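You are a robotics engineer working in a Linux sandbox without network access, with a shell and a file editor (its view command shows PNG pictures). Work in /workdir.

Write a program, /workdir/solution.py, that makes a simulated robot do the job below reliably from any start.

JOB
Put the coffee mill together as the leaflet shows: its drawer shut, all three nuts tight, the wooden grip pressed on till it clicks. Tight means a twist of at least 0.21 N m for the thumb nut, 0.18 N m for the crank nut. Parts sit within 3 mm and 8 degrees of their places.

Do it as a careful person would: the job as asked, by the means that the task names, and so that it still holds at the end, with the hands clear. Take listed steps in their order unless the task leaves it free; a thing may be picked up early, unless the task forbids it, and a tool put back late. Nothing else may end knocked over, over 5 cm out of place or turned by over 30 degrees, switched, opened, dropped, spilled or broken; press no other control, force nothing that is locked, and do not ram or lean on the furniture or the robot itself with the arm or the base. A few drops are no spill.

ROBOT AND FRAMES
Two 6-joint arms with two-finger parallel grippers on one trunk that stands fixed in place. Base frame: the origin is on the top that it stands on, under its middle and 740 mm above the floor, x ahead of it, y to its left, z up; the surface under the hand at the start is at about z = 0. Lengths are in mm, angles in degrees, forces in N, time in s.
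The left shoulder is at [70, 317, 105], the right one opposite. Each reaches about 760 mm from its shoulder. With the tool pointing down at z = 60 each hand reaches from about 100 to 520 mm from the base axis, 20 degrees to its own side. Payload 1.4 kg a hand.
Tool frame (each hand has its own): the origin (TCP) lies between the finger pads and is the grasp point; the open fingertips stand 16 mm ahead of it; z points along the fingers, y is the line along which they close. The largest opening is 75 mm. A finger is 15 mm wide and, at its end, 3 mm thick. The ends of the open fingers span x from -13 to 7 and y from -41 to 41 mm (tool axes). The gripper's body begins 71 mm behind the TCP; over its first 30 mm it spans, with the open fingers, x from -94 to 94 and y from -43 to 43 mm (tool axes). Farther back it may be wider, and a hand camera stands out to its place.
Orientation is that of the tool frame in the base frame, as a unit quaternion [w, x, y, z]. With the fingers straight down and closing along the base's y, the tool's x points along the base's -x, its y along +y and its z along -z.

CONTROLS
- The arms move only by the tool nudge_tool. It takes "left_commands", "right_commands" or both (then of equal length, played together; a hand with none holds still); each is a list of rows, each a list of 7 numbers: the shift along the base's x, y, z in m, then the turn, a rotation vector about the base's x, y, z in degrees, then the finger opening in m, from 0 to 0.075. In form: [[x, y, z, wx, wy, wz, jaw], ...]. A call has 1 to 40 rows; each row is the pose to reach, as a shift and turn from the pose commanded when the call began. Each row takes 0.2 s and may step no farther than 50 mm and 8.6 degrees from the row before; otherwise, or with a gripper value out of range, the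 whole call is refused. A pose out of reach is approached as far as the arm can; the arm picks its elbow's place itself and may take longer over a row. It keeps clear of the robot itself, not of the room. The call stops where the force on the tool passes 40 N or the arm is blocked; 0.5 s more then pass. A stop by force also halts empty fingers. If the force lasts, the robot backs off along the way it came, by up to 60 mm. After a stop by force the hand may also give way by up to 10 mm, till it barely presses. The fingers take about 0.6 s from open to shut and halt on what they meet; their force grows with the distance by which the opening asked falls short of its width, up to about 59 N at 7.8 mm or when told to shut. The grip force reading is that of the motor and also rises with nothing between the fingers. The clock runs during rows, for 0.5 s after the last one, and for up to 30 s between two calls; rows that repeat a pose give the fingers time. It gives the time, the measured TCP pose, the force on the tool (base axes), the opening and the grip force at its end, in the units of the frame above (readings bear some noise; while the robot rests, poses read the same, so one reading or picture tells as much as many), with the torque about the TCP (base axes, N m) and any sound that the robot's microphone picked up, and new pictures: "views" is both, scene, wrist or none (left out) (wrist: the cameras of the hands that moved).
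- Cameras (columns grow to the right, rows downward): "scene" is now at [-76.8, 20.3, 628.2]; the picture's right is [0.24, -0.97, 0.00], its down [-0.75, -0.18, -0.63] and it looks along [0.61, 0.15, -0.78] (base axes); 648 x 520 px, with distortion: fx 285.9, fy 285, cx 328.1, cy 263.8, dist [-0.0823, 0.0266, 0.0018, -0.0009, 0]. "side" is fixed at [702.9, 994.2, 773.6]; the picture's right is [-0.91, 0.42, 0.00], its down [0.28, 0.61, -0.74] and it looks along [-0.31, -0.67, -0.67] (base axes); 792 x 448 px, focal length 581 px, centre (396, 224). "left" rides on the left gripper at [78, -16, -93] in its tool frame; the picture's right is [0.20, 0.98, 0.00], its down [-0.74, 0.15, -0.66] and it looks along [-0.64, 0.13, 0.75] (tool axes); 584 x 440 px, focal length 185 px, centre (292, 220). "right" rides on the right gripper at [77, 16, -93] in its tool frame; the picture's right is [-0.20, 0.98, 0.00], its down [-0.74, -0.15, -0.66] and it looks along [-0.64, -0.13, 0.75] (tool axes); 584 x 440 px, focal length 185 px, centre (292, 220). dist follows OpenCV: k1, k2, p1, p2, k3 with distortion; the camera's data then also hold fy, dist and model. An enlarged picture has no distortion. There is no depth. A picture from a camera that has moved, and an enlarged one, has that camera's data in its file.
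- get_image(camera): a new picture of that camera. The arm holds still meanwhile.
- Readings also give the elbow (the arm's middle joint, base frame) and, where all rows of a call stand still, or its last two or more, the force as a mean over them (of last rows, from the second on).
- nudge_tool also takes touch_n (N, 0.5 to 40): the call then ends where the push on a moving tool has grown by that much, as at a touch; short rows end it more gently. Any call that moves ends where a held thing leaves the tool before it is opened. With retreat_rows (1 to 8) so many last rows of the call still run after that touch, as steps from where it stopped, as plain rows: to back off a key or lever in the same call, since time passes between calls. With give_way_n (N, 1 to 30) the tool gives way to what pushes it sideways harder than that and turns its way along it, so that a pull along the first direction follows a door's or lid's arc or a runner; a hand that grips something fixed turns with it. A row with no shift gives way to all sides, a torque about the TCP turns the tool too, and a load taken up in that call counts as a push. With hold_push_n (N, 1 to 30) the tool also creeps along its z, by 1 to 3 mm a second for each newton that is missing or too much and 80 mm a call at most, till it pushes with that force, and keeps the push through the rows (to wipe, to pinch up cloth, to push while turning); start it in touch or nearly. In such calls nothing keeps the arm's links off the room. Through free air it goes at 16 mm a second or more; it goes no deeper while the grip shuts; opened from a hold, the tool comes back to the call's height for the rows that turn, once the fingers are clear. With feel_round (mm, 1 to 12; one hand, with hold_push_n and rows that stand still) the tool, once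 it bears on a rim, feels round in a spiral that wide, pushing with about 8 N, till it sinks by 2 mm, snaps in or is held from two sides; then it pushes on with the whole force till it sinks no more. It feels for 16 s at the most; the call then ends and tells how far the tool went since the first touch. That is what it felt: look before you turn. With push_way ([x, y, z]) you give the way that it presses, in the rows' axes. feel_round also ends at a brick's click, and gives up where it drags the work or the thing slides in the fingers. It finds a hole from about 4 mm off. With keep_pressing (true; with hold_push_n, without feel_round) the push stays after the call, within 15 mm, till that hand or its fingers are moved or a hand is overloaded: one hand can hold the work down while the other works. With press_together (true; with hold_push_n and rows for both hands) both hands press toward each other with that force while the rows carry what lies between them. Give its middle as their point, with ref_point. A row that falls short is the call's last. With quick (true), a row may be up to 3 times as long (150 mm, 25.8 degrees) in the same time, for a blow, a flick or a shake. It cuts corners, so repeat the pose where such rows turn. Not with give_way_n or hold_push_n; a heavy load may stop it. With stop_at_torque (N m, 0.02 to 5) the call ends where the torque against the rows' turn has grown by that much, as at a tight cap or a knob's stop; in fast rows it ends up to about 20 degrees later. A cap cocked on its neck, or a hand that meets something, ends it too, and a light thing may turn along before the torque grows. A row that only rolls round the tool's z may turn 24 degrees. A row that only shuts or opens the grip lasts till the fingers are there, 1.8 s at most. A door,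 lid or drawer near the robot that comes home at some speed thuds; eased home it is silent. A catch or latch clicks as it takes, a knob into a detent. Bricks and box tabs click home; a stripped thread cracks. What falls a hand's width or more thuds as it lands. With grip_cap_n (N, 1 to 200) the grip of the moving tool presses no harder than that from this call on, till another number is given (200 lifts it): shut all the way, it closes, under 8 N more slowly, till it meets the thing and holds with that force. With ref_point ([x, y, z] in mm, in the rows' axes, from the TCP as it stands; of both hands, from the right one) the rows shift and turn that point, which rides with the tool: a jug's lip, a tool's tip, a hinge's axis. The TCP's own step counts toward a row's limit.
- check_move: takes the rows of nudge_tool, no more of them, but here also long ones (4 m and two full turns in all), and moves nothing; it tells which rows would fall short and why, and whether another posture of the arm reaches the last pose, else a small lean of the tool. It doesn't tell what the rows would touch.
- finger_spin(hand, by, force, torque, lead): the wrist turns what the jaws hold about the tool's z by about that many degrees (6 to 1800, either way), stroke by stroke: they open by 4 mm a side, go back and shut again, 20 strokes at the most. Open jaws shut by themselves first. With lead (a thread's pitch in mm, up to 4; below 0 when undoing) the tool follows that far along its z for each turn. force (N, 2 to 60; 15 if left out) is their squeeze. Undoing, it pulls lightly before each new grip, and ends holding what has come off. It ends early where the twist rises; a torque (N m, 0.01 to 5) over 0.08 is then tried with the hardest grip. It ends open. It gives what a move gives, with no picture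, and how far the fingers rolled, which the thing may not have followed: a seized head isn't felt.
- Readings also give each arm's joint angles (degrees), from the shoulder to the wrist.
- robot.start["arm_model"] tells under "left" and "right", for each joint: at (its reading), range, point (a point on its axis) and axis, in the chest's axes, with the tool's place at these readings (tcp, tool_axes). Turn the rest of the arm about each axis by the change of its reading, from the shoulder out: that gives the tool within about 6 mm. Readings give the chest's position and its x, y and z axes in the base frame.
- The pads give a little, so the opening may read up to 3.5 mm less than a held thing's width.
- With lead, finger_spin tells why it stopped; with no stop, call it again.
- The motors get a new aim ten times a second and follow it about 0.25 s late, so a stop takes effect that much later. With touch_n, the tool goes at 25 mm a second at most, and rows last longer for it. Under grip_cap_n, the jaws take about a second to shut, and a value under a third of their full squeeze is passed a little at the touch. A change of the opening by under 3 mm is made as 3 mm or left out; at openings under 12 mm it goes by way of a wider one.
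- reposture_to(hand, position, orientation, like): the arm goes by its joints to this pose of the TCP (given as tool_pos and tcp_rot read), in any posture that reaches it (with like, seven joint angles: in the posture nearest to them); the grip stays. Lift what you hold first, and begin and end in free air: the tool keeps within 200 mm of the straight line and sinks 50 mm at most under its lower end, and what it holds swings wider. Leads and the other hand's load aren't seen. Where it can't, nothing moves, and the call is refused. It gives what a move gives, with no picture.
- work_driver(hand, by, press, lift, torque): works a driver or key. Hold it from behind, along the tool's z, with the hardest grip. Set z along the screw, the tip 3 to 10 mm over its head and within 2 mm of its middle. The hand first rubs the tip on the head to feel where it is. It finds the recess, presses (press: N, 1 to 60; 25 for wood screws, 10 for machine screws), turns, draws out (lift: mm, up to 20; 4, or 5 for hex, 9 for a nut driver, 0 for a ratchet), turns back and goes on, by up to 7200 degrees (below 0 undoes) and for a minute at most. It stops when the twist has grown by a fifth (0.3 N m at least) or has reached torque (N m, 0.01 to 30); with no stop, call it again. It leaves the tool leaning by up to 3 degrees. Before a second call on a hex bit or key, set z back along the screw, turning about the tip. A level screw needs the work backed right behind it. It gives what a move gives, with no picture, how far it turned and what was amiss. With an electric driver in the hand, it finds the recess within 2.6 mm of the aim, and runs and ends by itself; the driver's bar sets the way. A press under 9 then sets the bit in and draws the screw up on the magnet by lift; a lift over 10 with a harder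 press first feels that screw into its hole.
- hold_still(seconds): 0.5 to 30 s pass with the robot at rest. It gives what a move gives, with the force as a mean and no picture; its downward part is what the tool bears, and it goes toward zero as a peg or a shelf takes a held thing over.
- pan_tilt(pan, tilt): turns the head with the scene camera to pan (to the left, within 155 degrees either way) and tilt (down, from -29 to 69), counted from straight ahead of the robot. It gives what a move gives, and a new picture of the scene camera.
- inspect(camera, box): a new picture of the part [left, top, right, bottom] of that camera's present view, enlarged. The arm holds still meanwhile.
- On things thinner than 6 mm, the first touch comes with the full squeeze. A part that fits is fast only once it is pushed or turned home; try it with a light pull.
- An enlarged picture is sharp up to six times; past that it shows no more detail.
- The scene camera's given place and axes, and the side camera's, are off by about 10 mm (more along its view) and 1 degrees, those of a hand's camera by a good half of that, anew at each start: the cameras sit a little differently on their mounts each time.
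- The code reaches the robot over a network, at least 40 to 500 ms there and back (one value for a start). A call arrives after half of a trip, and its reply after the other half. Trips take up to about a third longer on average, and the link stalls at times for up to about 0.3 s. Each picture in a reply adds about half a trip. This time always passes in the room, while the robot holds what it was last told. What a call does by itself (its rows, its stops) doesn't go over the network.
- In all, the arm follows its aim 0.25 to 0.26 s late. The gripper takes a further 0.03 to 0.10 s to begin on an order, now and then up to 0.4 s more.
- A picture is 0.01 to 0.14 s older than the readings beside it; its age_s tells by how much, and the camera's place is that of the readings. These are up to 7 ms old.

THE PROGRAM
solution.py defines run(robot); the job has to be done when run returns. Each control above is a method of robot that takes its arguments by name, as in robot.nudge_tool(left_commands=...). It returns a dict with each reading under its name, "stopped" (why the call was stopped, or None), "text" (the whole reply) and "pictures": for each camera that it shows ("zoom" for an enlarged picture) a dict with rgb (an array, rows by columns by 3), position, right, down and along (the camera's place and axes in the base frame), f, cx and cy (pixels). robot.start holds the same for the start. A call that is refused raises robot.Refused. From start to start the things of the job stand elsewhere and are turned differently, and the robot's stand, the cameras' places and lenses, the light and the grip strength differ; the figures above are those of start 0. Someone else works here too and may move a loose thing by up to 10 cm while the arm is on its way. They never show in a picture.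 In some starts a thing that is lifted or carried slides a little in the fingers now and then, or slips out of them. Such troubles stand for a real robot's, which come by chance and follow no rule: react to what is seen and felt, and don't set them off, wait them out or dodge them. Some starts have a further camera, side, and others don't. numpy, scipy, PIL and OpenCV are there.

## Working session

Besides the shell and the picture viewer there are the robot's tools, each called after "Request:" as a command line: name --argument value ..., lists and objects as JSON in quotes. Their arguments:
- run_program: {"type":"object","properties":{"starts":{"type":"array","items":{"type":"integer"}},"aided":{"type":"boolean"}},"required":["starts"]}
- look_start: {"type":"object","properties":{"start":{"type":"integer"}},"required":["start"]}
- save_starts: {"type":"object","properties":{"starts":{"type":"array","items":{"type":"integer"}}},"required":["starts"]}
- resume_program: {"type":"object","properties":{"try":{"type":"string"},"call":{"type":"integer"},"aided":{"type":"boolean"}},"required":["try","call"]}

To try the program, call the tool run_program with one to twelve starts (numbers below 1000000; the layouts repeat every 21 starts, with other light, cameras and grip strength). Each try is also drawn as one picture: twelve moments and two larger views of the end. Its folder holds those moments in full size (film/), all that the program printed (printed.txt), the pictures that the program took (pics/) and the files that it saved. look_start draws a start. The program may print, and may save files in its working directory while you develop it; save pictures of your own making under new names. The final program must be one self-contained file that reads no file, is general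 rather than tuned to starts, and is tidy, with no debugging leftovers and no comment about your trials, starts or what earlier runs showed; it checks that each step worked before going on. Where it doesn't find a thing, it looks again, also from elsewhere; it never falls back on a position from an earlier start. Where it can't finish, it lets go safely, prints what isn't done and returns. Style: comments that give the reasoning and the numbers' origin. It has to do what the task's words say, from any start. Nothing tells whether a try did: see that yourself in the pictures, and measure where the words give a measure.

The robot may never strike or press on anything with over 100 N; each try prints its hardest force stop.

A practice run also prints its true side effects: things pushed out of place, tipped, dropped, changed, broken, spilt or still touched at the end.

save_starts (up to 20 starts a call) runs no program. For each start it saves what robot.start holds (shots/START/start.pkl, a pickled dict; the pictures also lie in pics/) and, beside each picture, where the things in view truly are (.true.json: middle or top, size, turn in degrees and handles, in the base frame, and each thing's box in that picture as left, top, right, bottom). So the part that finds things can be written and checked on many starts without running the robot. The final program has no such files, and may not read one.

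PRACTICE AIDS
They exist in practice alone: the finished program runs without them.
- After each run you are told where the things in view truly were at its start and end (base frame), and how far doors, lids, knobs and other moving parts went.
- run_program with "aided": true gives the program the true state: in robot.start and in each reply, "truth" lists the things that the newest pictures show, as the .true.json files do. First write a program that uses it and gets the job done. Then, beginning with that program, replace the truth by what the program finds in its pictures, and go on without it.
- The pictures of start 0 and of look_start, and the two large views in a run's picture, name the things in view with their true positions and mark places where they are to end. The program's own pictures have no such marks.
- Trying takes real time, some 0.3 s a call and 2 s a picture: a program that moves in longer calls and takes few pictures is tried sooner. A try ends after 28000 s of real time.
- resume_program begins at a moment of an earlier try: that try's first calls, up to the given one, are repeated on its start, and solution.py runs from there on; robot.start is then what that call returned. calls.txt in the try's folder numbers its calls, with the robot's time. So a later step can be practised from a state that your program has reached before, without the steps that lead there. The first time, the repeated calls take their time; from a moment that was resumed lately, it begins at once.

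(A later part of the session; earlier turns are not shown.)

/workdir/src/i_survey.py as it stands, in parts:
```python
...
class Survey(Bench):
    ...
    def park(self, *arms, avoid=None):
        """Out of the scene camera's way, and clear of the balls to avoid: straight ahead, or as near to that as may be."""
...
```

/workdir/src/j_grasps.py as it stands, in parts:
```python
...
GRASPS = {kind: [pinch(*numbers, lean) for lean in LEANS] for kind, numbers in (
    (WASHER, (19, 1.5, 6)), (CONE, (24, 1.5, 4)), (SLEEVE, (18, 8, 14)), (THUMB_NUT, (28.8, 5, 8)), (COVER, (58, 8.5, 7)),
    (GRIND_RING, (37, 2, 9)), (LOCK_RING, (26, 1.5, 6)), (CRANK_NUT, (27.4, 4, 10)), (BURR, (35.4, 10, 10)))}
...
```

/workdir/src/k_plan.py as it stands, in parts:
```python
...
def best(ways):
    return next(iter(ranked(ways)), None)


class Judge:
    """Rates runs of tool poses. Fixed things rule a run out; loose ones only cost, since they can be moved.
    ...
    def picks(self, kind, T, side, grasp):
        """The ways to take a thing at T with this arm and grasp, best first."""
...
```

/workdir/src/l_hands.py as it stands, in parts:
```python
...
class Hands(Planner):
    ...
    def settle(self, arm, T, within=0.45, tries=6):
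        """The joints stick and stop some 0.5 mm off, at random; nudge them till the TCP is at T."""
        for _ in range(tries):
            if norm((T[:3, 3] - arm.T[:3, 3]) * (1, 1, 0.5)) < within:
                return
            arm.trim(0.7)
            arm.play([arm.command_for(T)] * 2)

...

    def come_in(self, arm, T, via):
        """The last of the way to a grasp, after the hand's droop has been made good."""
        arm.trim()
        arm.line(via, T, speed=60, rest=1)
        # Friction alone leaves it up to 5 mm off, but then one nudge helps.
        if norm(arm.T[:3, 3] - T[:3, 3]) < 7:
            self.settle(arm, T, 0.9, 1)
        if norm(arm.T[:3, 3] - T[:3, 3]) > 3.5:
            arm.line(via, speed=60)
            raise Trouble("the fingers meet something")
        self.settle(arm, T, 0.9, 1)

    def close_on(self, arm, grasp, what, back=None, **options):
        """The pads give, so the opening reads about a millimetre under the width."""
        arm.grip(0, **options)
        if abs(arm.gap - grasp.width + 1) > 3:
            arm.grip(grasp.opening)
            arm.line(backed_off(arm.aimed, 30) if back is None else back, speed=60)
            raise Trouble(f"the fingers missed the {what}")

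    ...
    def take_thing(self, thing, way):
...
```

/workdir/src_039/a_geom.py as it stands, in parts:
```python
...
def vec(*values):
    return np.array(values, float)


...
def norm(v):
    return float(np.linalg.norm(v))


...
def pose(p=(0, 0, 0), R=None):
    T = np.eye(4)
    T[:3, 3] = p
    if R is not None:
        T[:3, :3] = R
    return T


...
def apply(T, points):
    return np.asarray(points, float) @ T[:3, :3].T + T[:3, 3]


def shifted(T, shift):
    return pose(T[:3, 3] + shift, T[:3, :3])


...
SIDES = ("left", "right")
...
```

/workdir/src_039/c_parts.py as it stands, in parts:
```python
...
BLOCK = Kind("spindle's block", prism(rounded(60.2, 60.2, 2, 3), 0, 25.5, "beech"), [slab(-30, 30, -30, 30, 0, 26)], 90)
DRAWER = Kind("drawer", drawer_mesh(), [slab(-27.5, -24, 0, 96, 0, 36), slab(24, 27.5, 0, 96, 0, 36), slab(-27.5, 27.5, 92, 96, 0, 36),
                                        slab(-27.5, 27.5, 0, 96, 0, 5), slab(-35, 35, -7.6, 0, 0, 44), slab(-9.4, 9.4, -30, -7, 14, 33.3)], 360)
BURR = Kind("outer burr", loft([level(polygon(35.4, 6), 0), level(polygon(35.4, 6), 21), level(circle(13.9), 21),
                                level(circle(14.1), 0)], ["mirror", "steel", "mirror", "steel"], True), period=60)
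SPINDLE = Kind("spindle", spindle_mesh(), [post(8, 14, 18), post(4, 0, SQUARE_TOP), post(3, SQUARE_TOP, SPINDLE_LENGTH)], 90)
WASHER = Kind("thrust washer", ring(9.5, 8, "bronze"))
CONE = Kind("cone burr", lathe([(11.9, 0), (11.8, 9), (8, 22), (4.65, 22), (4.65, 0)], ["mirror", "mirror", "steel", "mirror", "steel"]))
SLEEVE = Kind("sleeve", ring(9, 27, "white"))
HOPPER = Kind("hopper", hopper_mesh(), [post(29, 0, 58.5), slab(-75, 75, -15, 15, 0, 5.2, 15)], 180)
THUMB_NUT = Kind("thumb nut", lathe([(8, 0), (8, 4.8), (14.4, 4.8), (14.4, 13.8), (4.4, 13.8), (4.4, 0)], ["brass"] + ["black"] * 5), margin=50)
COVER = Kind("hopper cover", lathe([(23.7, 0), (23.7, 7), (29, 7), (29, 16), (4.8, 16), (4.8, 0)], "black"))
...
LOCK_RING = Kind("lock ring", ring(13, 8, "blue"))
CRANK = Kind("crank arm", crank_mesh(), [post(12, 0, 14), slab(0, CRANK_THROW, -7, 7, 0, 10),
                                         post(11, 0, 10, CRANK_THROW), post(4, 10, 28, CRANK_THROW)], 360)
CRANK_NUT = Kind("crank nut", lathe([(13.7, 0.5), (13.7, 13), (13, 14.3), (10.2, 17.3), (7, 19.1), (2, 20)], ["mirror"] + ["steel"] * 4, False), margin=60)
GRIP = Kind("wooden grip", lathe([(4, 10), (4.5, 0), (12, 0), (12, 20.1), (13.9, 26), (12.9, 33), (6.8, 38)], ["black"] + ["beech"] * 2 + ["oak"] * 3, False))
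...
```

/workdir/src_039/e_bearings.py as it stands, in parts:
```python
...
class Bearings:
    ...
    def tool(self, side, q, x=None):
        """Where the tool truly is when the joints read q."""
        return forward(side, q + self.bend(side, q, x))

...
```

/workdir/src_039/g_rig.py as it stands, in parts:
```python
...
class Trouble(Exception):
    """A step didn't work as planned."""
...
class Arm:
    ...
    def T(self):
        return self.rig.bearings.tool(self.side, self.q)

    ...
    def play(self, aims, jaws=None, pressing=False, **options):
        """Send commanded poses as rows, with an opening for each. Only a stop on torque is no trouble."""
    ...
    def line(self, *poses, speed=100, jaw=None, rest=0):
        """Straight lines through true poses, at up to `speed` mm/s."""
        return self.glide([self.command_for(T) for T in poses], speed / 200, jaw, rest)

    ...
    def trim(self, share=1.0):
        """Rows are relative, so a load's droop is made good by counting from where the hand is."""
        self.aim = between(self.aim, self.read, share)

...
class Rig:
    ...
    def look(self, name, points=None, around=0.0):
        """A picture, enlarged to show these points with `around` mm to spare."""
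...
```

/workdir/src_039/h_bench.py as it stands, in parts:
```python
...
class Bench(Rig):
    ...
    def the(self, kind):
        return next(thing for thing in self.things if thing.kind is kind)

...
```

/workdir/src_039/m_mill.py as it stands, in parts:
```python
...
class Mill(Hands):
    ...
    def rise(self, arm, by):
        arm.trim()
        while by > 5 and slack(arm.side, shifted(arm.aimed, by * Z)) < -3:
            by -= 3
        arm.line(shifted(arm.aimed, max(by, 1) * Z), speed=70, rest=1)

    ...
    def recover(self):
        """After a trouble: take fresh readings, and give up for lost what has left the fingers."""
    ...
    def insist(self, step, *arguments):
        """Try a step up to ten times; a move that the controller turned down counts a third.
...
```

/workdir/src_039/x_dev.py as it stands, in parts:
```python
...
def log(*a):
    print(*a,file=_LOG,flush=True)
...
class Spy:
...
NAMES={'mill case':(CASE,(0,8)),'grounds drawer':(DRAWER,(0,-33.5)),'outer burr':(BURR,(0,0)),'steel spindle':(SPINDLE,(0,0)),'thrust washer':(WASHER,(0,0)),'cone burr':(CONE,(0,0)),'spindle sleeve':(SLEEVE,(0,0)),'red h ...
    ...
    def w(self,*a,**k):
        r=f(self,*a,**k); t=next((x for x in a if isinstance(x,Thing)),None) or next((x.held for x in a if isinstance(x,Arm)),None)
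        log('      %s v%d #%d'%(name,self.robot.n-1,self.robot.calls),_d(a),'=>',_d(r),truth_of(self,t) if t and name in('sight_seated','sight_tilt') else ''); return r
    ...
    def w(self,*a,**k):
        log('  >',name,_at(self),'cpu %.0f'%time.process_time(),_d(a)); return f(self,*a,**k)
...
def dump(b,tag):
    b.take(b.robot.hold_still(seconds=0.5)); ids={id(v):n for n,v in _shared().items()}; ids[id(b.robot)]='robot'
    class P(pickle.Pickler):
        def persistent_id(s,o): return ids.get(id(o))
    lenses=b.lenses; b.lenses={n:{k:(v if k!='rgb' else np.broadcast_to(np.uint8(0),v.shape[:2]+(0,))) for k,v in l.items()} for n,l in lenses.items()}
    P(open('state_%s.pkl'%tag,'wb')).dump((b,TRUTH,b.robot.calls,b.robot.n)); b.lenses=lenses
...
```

```bash
cd /workdir && cat > tmp/e1.py <<'E'
from tmp.ed import *
cut('l_hands','    def come_in(self','    def close_on','''    def come_in(self, arm, T, via):
        """The last of the way to a grasp, after the hand's droop has been made good."""
        arm.trim()
        barred = "would meet" in arm.line(via, T, speed=60, rest=1)["text"]
        # Friction alone leaves it up to 8 mm off, but then each nudge helps.
        before, off = 9.0, norm(arm.T[:3, 3] - T[:3, 3])
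        while 0.9 < off < before - 1:
            self.settle(arm, T, 0.9, 1)
            before, off = off, norm(arm.T[:3, 3] - T[:3, 3])
        if off > 3.5:
            arm.line(via, speed=60)
            raise Trouble("the arm would meet the robot" if barred else "the fingers meet something")

''')
E
./py tmp/e1.py; cat > tmp/x1.py <<'E'

def tr(b,thing):
    c=[(norm(vec(*x['centre'])-thing.middle),x) for x in b.robot.truth or [] if x['name'] in NAMES and NAMES[x['name']][0] is thing.kind]
    return c and {k:v for k,v in min(c,key=lambda c:c[0])[1].items() if k in('centre','yaw','tilt')}
def run(robot):
    b=Mill(Spy(robot)); b.insist(b.survey); dump(b,1); log('   state 1 call',b.robot.calls)
    for kind in (SLEEVE,CONE,THUMB_NUT,CRANK_NUT,CRANK,BURR,WASHER,LOCK_RING,COVER,GRIP,HOPPER,DRAWER,SPINDLE):
      for rep in range(3):
        try:
            t=b.the(kind); J=Judge(b,[t])
            way=best(w for side in SIDES for gr in GRASPS[kind] for w in J.picks(kind,t.T,side,gr)[:1] if not w.blockers and not w.tight and 20<math.degrees(math.acos(-w.tool[2,2]))+20*(kind is GRIP)<50)
            if not way: break
            before=t.T; b.take_thing(t,way); arm=b.arms[way.side]; p=t.middle
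            arm.play([arm.aim]*2,arm.grasp.width+3.5); t.holder=arm.held=None; t.lying=shifted(before,(p-apply(before,kind.middle))*(1,1,0)); t.doubt=8
            b.robot.hold_still(seconds=2); b.rise(arm,25); b.look(arm.side); x=tr(b,t); log('DROP',kind.name,p,x,'v%d'%(b.robot.n-1))
            if not x or abs(x['tilt']-(90 if kind is GRIP else 0))>15 or kind is SPINDLE:
                b.park(arm); t.lying=pose((*x['centre'][:2],0)) if x else t.lying; t.kind=BLOCK if kind is not SPINDLE else kind; break
            if kind.period==360 or kind is GRIP: break
            t.lying=pose((*x['centre'][:2],0),before[:3,:3])
        except Trouble as e: log('trouble',e); b.recover(); break
    b.park(); b.look('scene'); dump(b,2); log('   state 2 call',b.robot.calls)
E
./mk tmp/x1.py
```

```text
(no output)
```

Request:
run_program --starts '[101,93,105,91]' --aided true

```text
start 101: the program ran to its end; ended at 194 s after 134 calls; force stops 0; side effects: none; picture: runs/041_start101/film.png
truly, at the start (base frame, mm): mill case middle [383.0, 112.0, 55.0], turned -135.0 degrees; grounds drawer middle [315.0, 375.0, 22.0], turned -156.0 degrees; outer burr middle [663.0, 298.0, 11.0], turned 171.0 degrees; steel spindle middle [303.0, -44.0, 81.0], turned -147.0 degrees; thrust washer middle [222.0, 139.0, 4.0], turned -20.0 degrees; cone burr middle [329.0, -118.0, 11.0], turned 124.0 degrees; spindle sleeve middle [133.0, -2.0, 14.0], turned -58.0 degrees; red hopper middle [493.0, 212.0, 29.0], turned -34.0 degrees; hopper cover middle [529.0, 486.0, 8.0], turned -70.0 degrees; notched grind ring middle [345.0, 244.0, 6.0], turned 58.0 degrees; lock ring middle [410.0, -266.0, 4.0], turned 63.0 degrees; crank arm middle [590.0, 292.0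, 14.0], turned 137.0 degrees; thumb nut middle [203.0, -48.0, 8.0], turned 152.0 degrees; thumb nut middle [214.0, 236.0, 8.0], turned -146.0 degrees; crank nut middle [495.0, -58.0, 10.0], turned -68.0 degrees; wooden crank grip middle [395.0, -55.0, 13.0], turned -148.0 degrees
truly, at the end (base frame, mm): mill case middle [383.0, 112.0, 55.0], turned -135.0 degrees; grounds drawer middle [307.0, 375.0, 22.0], turned -154.0 degrees; outer burr middle [663.0, 298.0, 11.0], turned 171.0 degrees; steel spindle middle [303.0, -43.0, 81.0], turned -145.0 degrees; thrust washer middle [222.0, 139.0, 4.0], turned -20.0 degrees; cone burr middle [329.0, -118.0, 11.0], turned 124.0 degrees; spindle sleeve middle [120.0, -10.0, 9.0], turned -52.0 degrees; red hopper middle [473.0, 223.0, 29.0], turned -34.0 degrees; hopper cover middle [529.0, 486.0, 8.0], turned -70.0 degrees; notched grind ring middle [345.0, 244.0, 6.0], turned 58.0 degrees; lock ring middle [410.0, -266.0, 4.0], turned 63.0 degrees; crank arm middle [590.0, 292.0, 14.0], turned 137.0 degrees; thumb nut middle [203.0, -48.0, 8.0], turned 152.0 degrees; thumb nut middle [214.0, 236.0, 8.0], turned -146.0 degrees; crank nut middle [495.0, -58.0, 10.0], turned -68.0 degrees; wooden crank grip middle [396.0, -58.0, 13.0], turned -80.0 degrees

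start 93: the program ran to its end; ended at 199 s after 125 calls; force stops 0; side effects: none; picture: runs/041_start93/film.png
truly, at the start (base frame, mm): mill case middle [344.0, 211.0, 55.0], turned -92.0 degrees; grounds drawer middle [435.0, 556.0, 22.0], turned 119.0 degrees; outer burr middle [286.0, 517.0, 11.0], turned 43.0 degrees; steel spindle middle [323.0, 60.0, 81.0], turned -59.0 degrees; thrust washer middle [384.0, -198.0, 4.0], turned -103.0 degrees; cone burr middle [180.0, 214.0, 11.0], turned 69.0 degrees; spindle sleeve middle [521.0, -182.0, 14.0], turned 24.0 degrees; red hopper middle [374.0, 386.0, 29.0], turned -91.0 degrees; hopper cover middle [477.0, 213.0, 8.0], turned 173.0 degrees; notched grind ring middle [247.0, -57.0, 6.0], turned 13.0 degrees; lock ring middle [149.0, -15.0, 4.0], turned -77.0 degrees; crank arm middle [199.0, 408.0, 14.0], turned 151.0 degrees; thumb nut middle [406.0, -118.0, 8.0], turned -20.0 degrees; thumb nut middle [209.0, 37.0, 8.0], turned 120.0 degrees; crank nut middle [184.0, 114.0, 10.0], turned 58.0 degrees; wooden crank grip middle [492.0, 83.0, 13.0], turned 141.0 degrees
truly, at the end (base frame, mm): mill case middle [344.0, 211.0, 55.0], turned -92.0 degrees; grounds drawer middle [435.0, 556.0, 22.0], turned 119.0 degrees; outer burr middle [286.0, 517.0, 11.0], turned 43.0 degrees; steel spindle middle [324.0, 61.0, 81.0], turned -55.0 degrees; thrust washer middle [384.0, -198.0, 4.0], turned -103.0 degrees; cone burr middle [180.0, 214.0, 11.0], turned 69.0 degrees; spindle sleeve middle [506.0, -178.0, 9.0], turned 92.0 degrees; red hopper middle [334.0, 382.0, 29.0], turned -85.0 degrees; hopper cover middle [477.0, 213.0, 8.0], turned 173.0 degrees; notched grind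 ring middle [247.0, -57.0, 6.0], turned 13.0 degrees; lock ring middle [149.0, -15.0, 4.0], turned -77.0 degrees; crank arm middle [199.0, 408.0, 14.0], turned 151.0 degrees; thumb nut middle [406.0, -118.0, 8.0], turned -20.0 degrees; thumb nut middle [209.0, 37.0, 8.0], turned 120.0 degrees; crank nut middle [184.0, 114.0, 10.0], turned 58.0 degrees; wooden crank grip middle [492.0, 83.0, 13.0], turned 141.0 degrees

start 105: the program ran to its end; ended at 195 s after 136 calls; force stops 0; side effects: none; picture: runs/041_start105/film.png
truly, at the start (base frame, mm): mill case middle [239.0, 362.0, 55.0], turned 117.0 degrees; grounds drawer middle [466.0, 395.0, 22.0], turned 44.0 degrees; outer burr middle [359.0, 520.0, 11.0], turned 119.0 degrees; steel spindle middle [468.0, 95.0, 81.0], turned -155.0 degrees; thrust washer middle [386.0, -47.0, 4.0], turned -94.0 degrees; cone burr middle [302.0, 76.0, 11.0], turned -43.0 degrees; spindle sleeve middle [301.0, 9.0, 14.0], turned 38.0 degrees; red hopper middle [612.0, 335.0, 29.0], turned -125.0 degrees; hopper cover middle [421.0, 269.0, 8.0], turned 24.0 degrees; notched grind ring middle [402.0, 165.0, 6.0], turned -106.0 degrees; lock ring middle [242.0, -20.0, 4.0], turned 123.0 degrees; crank arm middle [426.0, 609.0, 14.0], turned 11.0 degrees; thumb nut middle [286.0, 165.0, 8.0], turned 51.0 degrees; thumb nut middle [365.0, -146.0, 8.0], turned -68.0 degrees; crank nut middle [131.0, 175.0, 10.0], turned -128.0 degrees; wooden crank grip middle [168.0, 77.0, 13.0], turned 32.0 degrees
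truly, at the end (base frame, mm): mill case middle [239.0, 362.0, 55.0], turned 117.0 degrees; grounds drawer middle [467.0, 395.0, 22.0], turned 41.0 degrees; outer burr middle [359.0, 520.0, 11.0], turned 119.0 degrees; steel spindle middle [468.0, 95.0, 81.0], turned -154.0 degrees; thrust washer middle [386.0, -47.0, 4.0], turned -94.0 degrees; cone burr middle [302.0, 76.0, 11.0], turned -43.0 degrees; spindle sleeve middle [309.0, 27.0, 9.0], turned -31.0 degrees; red hopper middle [576.0, 340.0, 29.0], turned -128.0 degrees; hopper cover middle [421.0, 269.0, 8.0], turned 24.0 degrees; notched grind ring middle [402.0, 165.0, 6.0], turned -106.0 degrees; lock ring middle [242.0, -20.0, 4.0], turned 123.0 degrees; crank arm middle [426.0, 609.0, 14.0], turned 11.0 degrees; thumb nut middle [286.0, 165.0, 8.0], turned 51.0 degrees; thumb nut middle [365.0, -146.0, 8.0], turned -68.0 degrees; crank nut middle [131.0, 175.0, 10.0], turned -128.0 degrees; wooden crank grip middle [168.0, 77.0, 13.0], turned 32.0 degrees

start 91: the program ran to its end; ended at 179 s after 121 calls; force stops 0; side effects: none; picture: runs/041_start91/film.png
truly, at the start (base frame, mm): mill case middle [395.0, 175.0, 55.0], turned -140.0 degrees; grounds drawer middle [643.0, 490.0, 22.0], turned 24.0 degrees; outer burr middle [370.0, 315.0, 11.0], turned -133.0 degrees; steel spindle middle [317.0, 53.0, 81.0], turned -150.0 degrees; thrust washer middle [271.0, 246.0, 4.0], turned -33.0 degrees; cone burr middle [506.0, 77.0, 11.0], turned -84.0 degrees; spindle sleeve middle [202.0, 64.0, 14.0], turned -77.0 degrees; red hopper middle [537.0, 348.0, 29.0], turned -162.0 degrees; hopper cover middle [375.0, 437.0, 8.0], turned -72.0 degrees; notched grind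 ring middle [165.0, -76.0, 6.0], turned -120.0 degrees; lock ring middle [297.0, -57.0, 4.0], turned -68.0 degrees; crank arm middle [194.0, 274.0, 14.0], turned 57.0 degrees; thumb nut middle [429.0, -144.0, 8.0], turned 15.0 degrees; thumb nut middle [276.0, 357.0, 8.0], turned 168.0 degrees; crank nut middle [181.0, 142.0, 10.0], turned -148.0 degrees; wooden crank grip middle [442.0, 54.0, 13.0], turned 138.0 degrees
truly, at the end (base frame, mm): mill case middle [395.0, 175.0, 55.0], turned -140.0 degrees; grounds drawer middle [643.0, 490.0, 22.0], turned 24.0 degrees; outer burr middle [370.0, 315.0, 11.0], turned -133.0 degrees; steel spindle middle [317.0, 53.0, 81.0], turned -152.0 degrees; thrust washer middle [271.0, 246.0, 4.0], turned -33.0 degrees; cone burr middle [506.0, 77.0, 11.0], turned -84.0 degrees; spindle sleeve middle [225.0, 72.0, 9.0], turned -80.0 degrees; red hopper middle [502.0, 351.0, 29.0], turned -163.0 degrees; hopper cover middle [375.0, 437.0, 8.0], turned -72.0 degrees; notched grind ring middle [165.0, -76.0, 6.0], turned -120.0 degrees; lock ring middle [297.0, -57.0, 4.0], turned -68.0 degrees; crank arm middle [194.0, 274.0, 14.0], turned 57.0 degrees; thumb nut middle [429.0, -144.0, 8.0], turned 15.0 degrees; thumb nut middle [276.0, 357.0, 8.0], turned 168.0 degrees; crank nut middle [181.0, 142.0, 10.0], turned -148.0 degrees; wooden crank grip middle [442.0, 54.0, 13.0], turned 138.0 degrees
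```

```bash
cd /workdir && ls src tmp | head -120 && wc -l src/*.py && ls runs | tail -20
```

```text
src:
a_geom.py
b_mesh.py
c_parts.py
d_vision.py
d_wcolour.py
e_bearings.py
f_room.py
g_rig.py
h_bench.py
i_survey.py
j_grasps.py
k_plan.py
l_hands.py
m_mill.py
x_basic.py
x_dev.py

tmp:
C7.pkl
b.png
caseT.pkl
chk.py
chk2.py
col.py
e1.py
e10.py
e11.py
e12.py
e13.py
e14.py
e15.py
e16.py
e17.py
e18.py
e2.py
e3.py
e4.py
e5.py
e6.py
e7.py
e8.py
e9.py
ed.py
f.py
fake.py
far.py
ids.py
ids.txt
k.py
k2.py
kin.pkl
lay.py
lay2.py
lay3.py
lay4.py
leaf.pkl
leaf.py
lib1.py
log.txt
m0.png
m12.png
m18.png
m6.png
map.py
mv.py
o1.py
o1.txt
o2.py
o2.txt
o3.py
o4.py
o5.py
o_a.txt
o_b.txt
old_hands.py
pnp.py
r.py
replies.txt
rv.py
s1.py
sf.py
sim.py
sim0.txt
sim1.txt
sim10.txt
sim11.txt
sim12.txt
sim13.txt
sim14.txt
sim15.txt
sim16.txt
sim17.txt
sim18.txt
sim19.txt
sim2.txt
sim3.txt
sim4.txt
sim5.txt
sim6.txt
sim7.txt
sim8.txt
sim9.txt
st.py
sv.py
t.py
t1.py
t2.py
t3.py
tr.py
v1.py
v2.py
v3.py
w1.py
w2.py
why.py
x1.py
x_check.py
   188 src/a_geom.py
    94 src/b_mesh.py
   139 src/c_parts.py
   299 src/d_vision.py
   176 src/d_wcolour.py
   133 src/e_bearings.py
   202 src/f_room.py
   184 src/g_rig.py
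   247 src/h_bench.py
   349 src/i_survey.py
   148 src/j_grasps.py
   338 src/k_plan.py
   277 src/l_hands.py
   510 src/m_mill.py
    59 src/x_basic.py
   129 src/x_dev.py
  3472 total
038_start78
038_start80
038_start84
039_start100
039_start101
039_start102
039_start103
039_start105
039_start86
039_start87
039_start93
039_start96
039_start97
039_start98
039_start99
040_start101
041_start101
041_start105
041_start91
041_start93
```

```bash
cd /workdir && cat tmp/x1.py && for r in runs/041_*; do echo $r; grep -n "DROP\|state " $r/log.txt | head -30; done
```

```text
def tr(b,thing):
    c=[(norm(vec(*x['centre'])-thing.middle),x) for x in b.robot.truth or [] if x['name'] in NAMES and NAMES[x['name']][0] is thing.kind]
    return c and {k:v for k,v in min(c,key=lambda c:c[0])[1].items() if k in('centre','yaw','tilt')}
def run(robot):
    b=Mill(Spy(robot)); b.insist(b.survey); dump(b,1); log('   state 1 call',b.robot.calls)
    for kind in (SLEEVE,CONE,THUMB_NUT,CRANK_NUT,CRANK,BURR,WASHER,LOCK_RING,COVER,GRIP,HOPPER,DRAWER,SPINDLE):
      for rep in range(3):
        try:
            t=b.the(kind); J=Judge(b,[t])
            way=best(w for side in SIDES for gr in GRASPS[kind] for w in J.picks(kind,t.T,side,gr)[:1] if not w.blockers and not w.tight and 20<math.degrees(math.acos(-w.tool[2,2]))+20*(kind is GRIP)<50)
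            if not way: break
            before=t.T; b.take_thing(t,way); arm=b.arms[way.side]; p=t.middle
            arm.play([arm.aim]*2,arm.grasp.width+3.5); t.holder=arm.held=None; t.lying=shifted(before,(p-apply(before,kind.middle))*(1,1,0)); t.doubt=8
            b.robot.hold_still(seconds=2); b.rise(arm,25); b.look(arm.side); x=tr(b,t); log('DROP',kind.name,p,x,'v%d'%(b.robot.n-1))
            if not x or abs(x['tilt']-(90 if kind is GRIP else 0))>15 or kind is SPINDLE:
                b.park(arm); t.lying=pose((*x['centre'][:2],0)) if x else t.lying; t.kind=BLOCK if kind is not SPINDLE else kind; break
            if kind.period==360 or kind is GRIP: break
            t.lying=pose((*x['centre'][:2],0),before[:3,:3])
        except Trouble as e: log('trouble',e); b.recover(); break
    b.park(); b.look('scene'); dump(b,2); log('   state 2 call',b.robot.calls)
runs/041_start101
40:   state 1 call 65
44:DROP sleeve [134.    5.2  45.8] {'centre': [120.0, -10.0, 9.0], 'yaw': -52.0, 'tilt': 90} v40
48:DROP hopper [476.8 232.6  53.7] {'centre': [488.0, 212.0, 29.0], 'yaw': -34.0, 'tilt': 0} v43
52:DROP hopper [475.4 232.5  53.7] {'centre': [483.0, 218.0, 29.0], 'yaw': -34.0, 'tilt': 0} v46
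56:DROP hopper [467.7 236.3  53.2] {'centre': [473.0, 223.0, 29.0], 'yaw': -34.0, 'tilt': 0} v49
60:DROP drawer [297.3 383.6  47.8] {'centre': [307.0, 375.0, 22.0], 'yaw': -154.0, 'tilt': 0} v52
64:DROP spindle [305.8 -36.3 123.1] {'centre': [303.0, -43.0, 81.0], 'yaw': -145.0, 'tilt': 0} v55
65:   state 2 call 134
runs/041_start105
45:   state 1 call 69
49:DROP sleeve [298.1   9.4  44.6] {'centre': [309.0, 27.0, 9.0], 'yaw': -31.0, 'tilt': 90} v46
53:DROP hopper [602.4 333.1  54.7] {'centre': [602.0, 334.0, 29.0], 'yaw': -126.0, 'tilt': 0} v49
57:DROP hopper [593.  330.2  54.6] {'centre': [591.0, 338.0, 29.0], 'yaw': -129.0, 'tilt': 0} v52
61:DROP hopper [581.6 337.1  54.6] {'centre': [576.0, 340.0, 29.0], 'yaw': -128.0, 'tilt': 0} v55
65:DROP drawer [465.7 390.7  50.6] {'centre': [467.0, 395.0, 22.0], 'yaw': 41.0, 'tilt': 0} v58
69:   state 2 call 136
runs/041_start91
41:   state 1 call 62
45:DROP sleeve [208.1  63.7  46.9] {'centre': [225.0, 72.0, 9.0], 'yaw': -80.0, 'tilt': 90} v39
49:DROP hopper [542.1 336.4  53.3] {'centre': [523.0, 348.0, 29.0], 'yaw': -163.0, 'tilt': 0} v42
53:DROP hopper [527.5 339.   55. ] {'centre': [512.0, 349.0, 29.0], 'yaw': -163.0, 'tilt': 0} v45
57:DROP hopper [517.7 339.3  52.3] {'centre': [502.0, 351.0, 29.0], 'yaw': -163.0, 'tilt': 0} v48
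61:DROP spindle [328.   44.7 120.8] {'centre': [317.0, 53.0, 81.0], 'yaw': -152.0, 'tilt': 0} v51
62:   state 2 call 121
runs/041_start93
39:   state 1 call 67
43:DROP sleeve [ 510.6 -189.    41.8] {'centre': [506.0, -178.0, 9.0], 'yaw': 92.0, 'tilt': 90} v43
47:DROP hopper [362.  383.1  55.4] {'centre': [357.0, 384.0, 29.0], 'yaw': -88.0, 'tilt': 0} v46
51:DROP hopper [344.  380.8  57.2] {'centre': [343.0, 382.0, 29.0], 'yaw': -87.0, 'tilt': 0} v49
55:DROP hopper [330.2 380.   56.1] {'centre': [334.0, 382.0, 29.0], 'yaw': -85.0, 'tilt': 0} v52
59:DROP spindle [323.9  54.6 119. ] {'centre': [324.0, 61.0, 81.0], 'yaw': -55.0, 'tilt': 0} v55
60:   state 2 call 125
```

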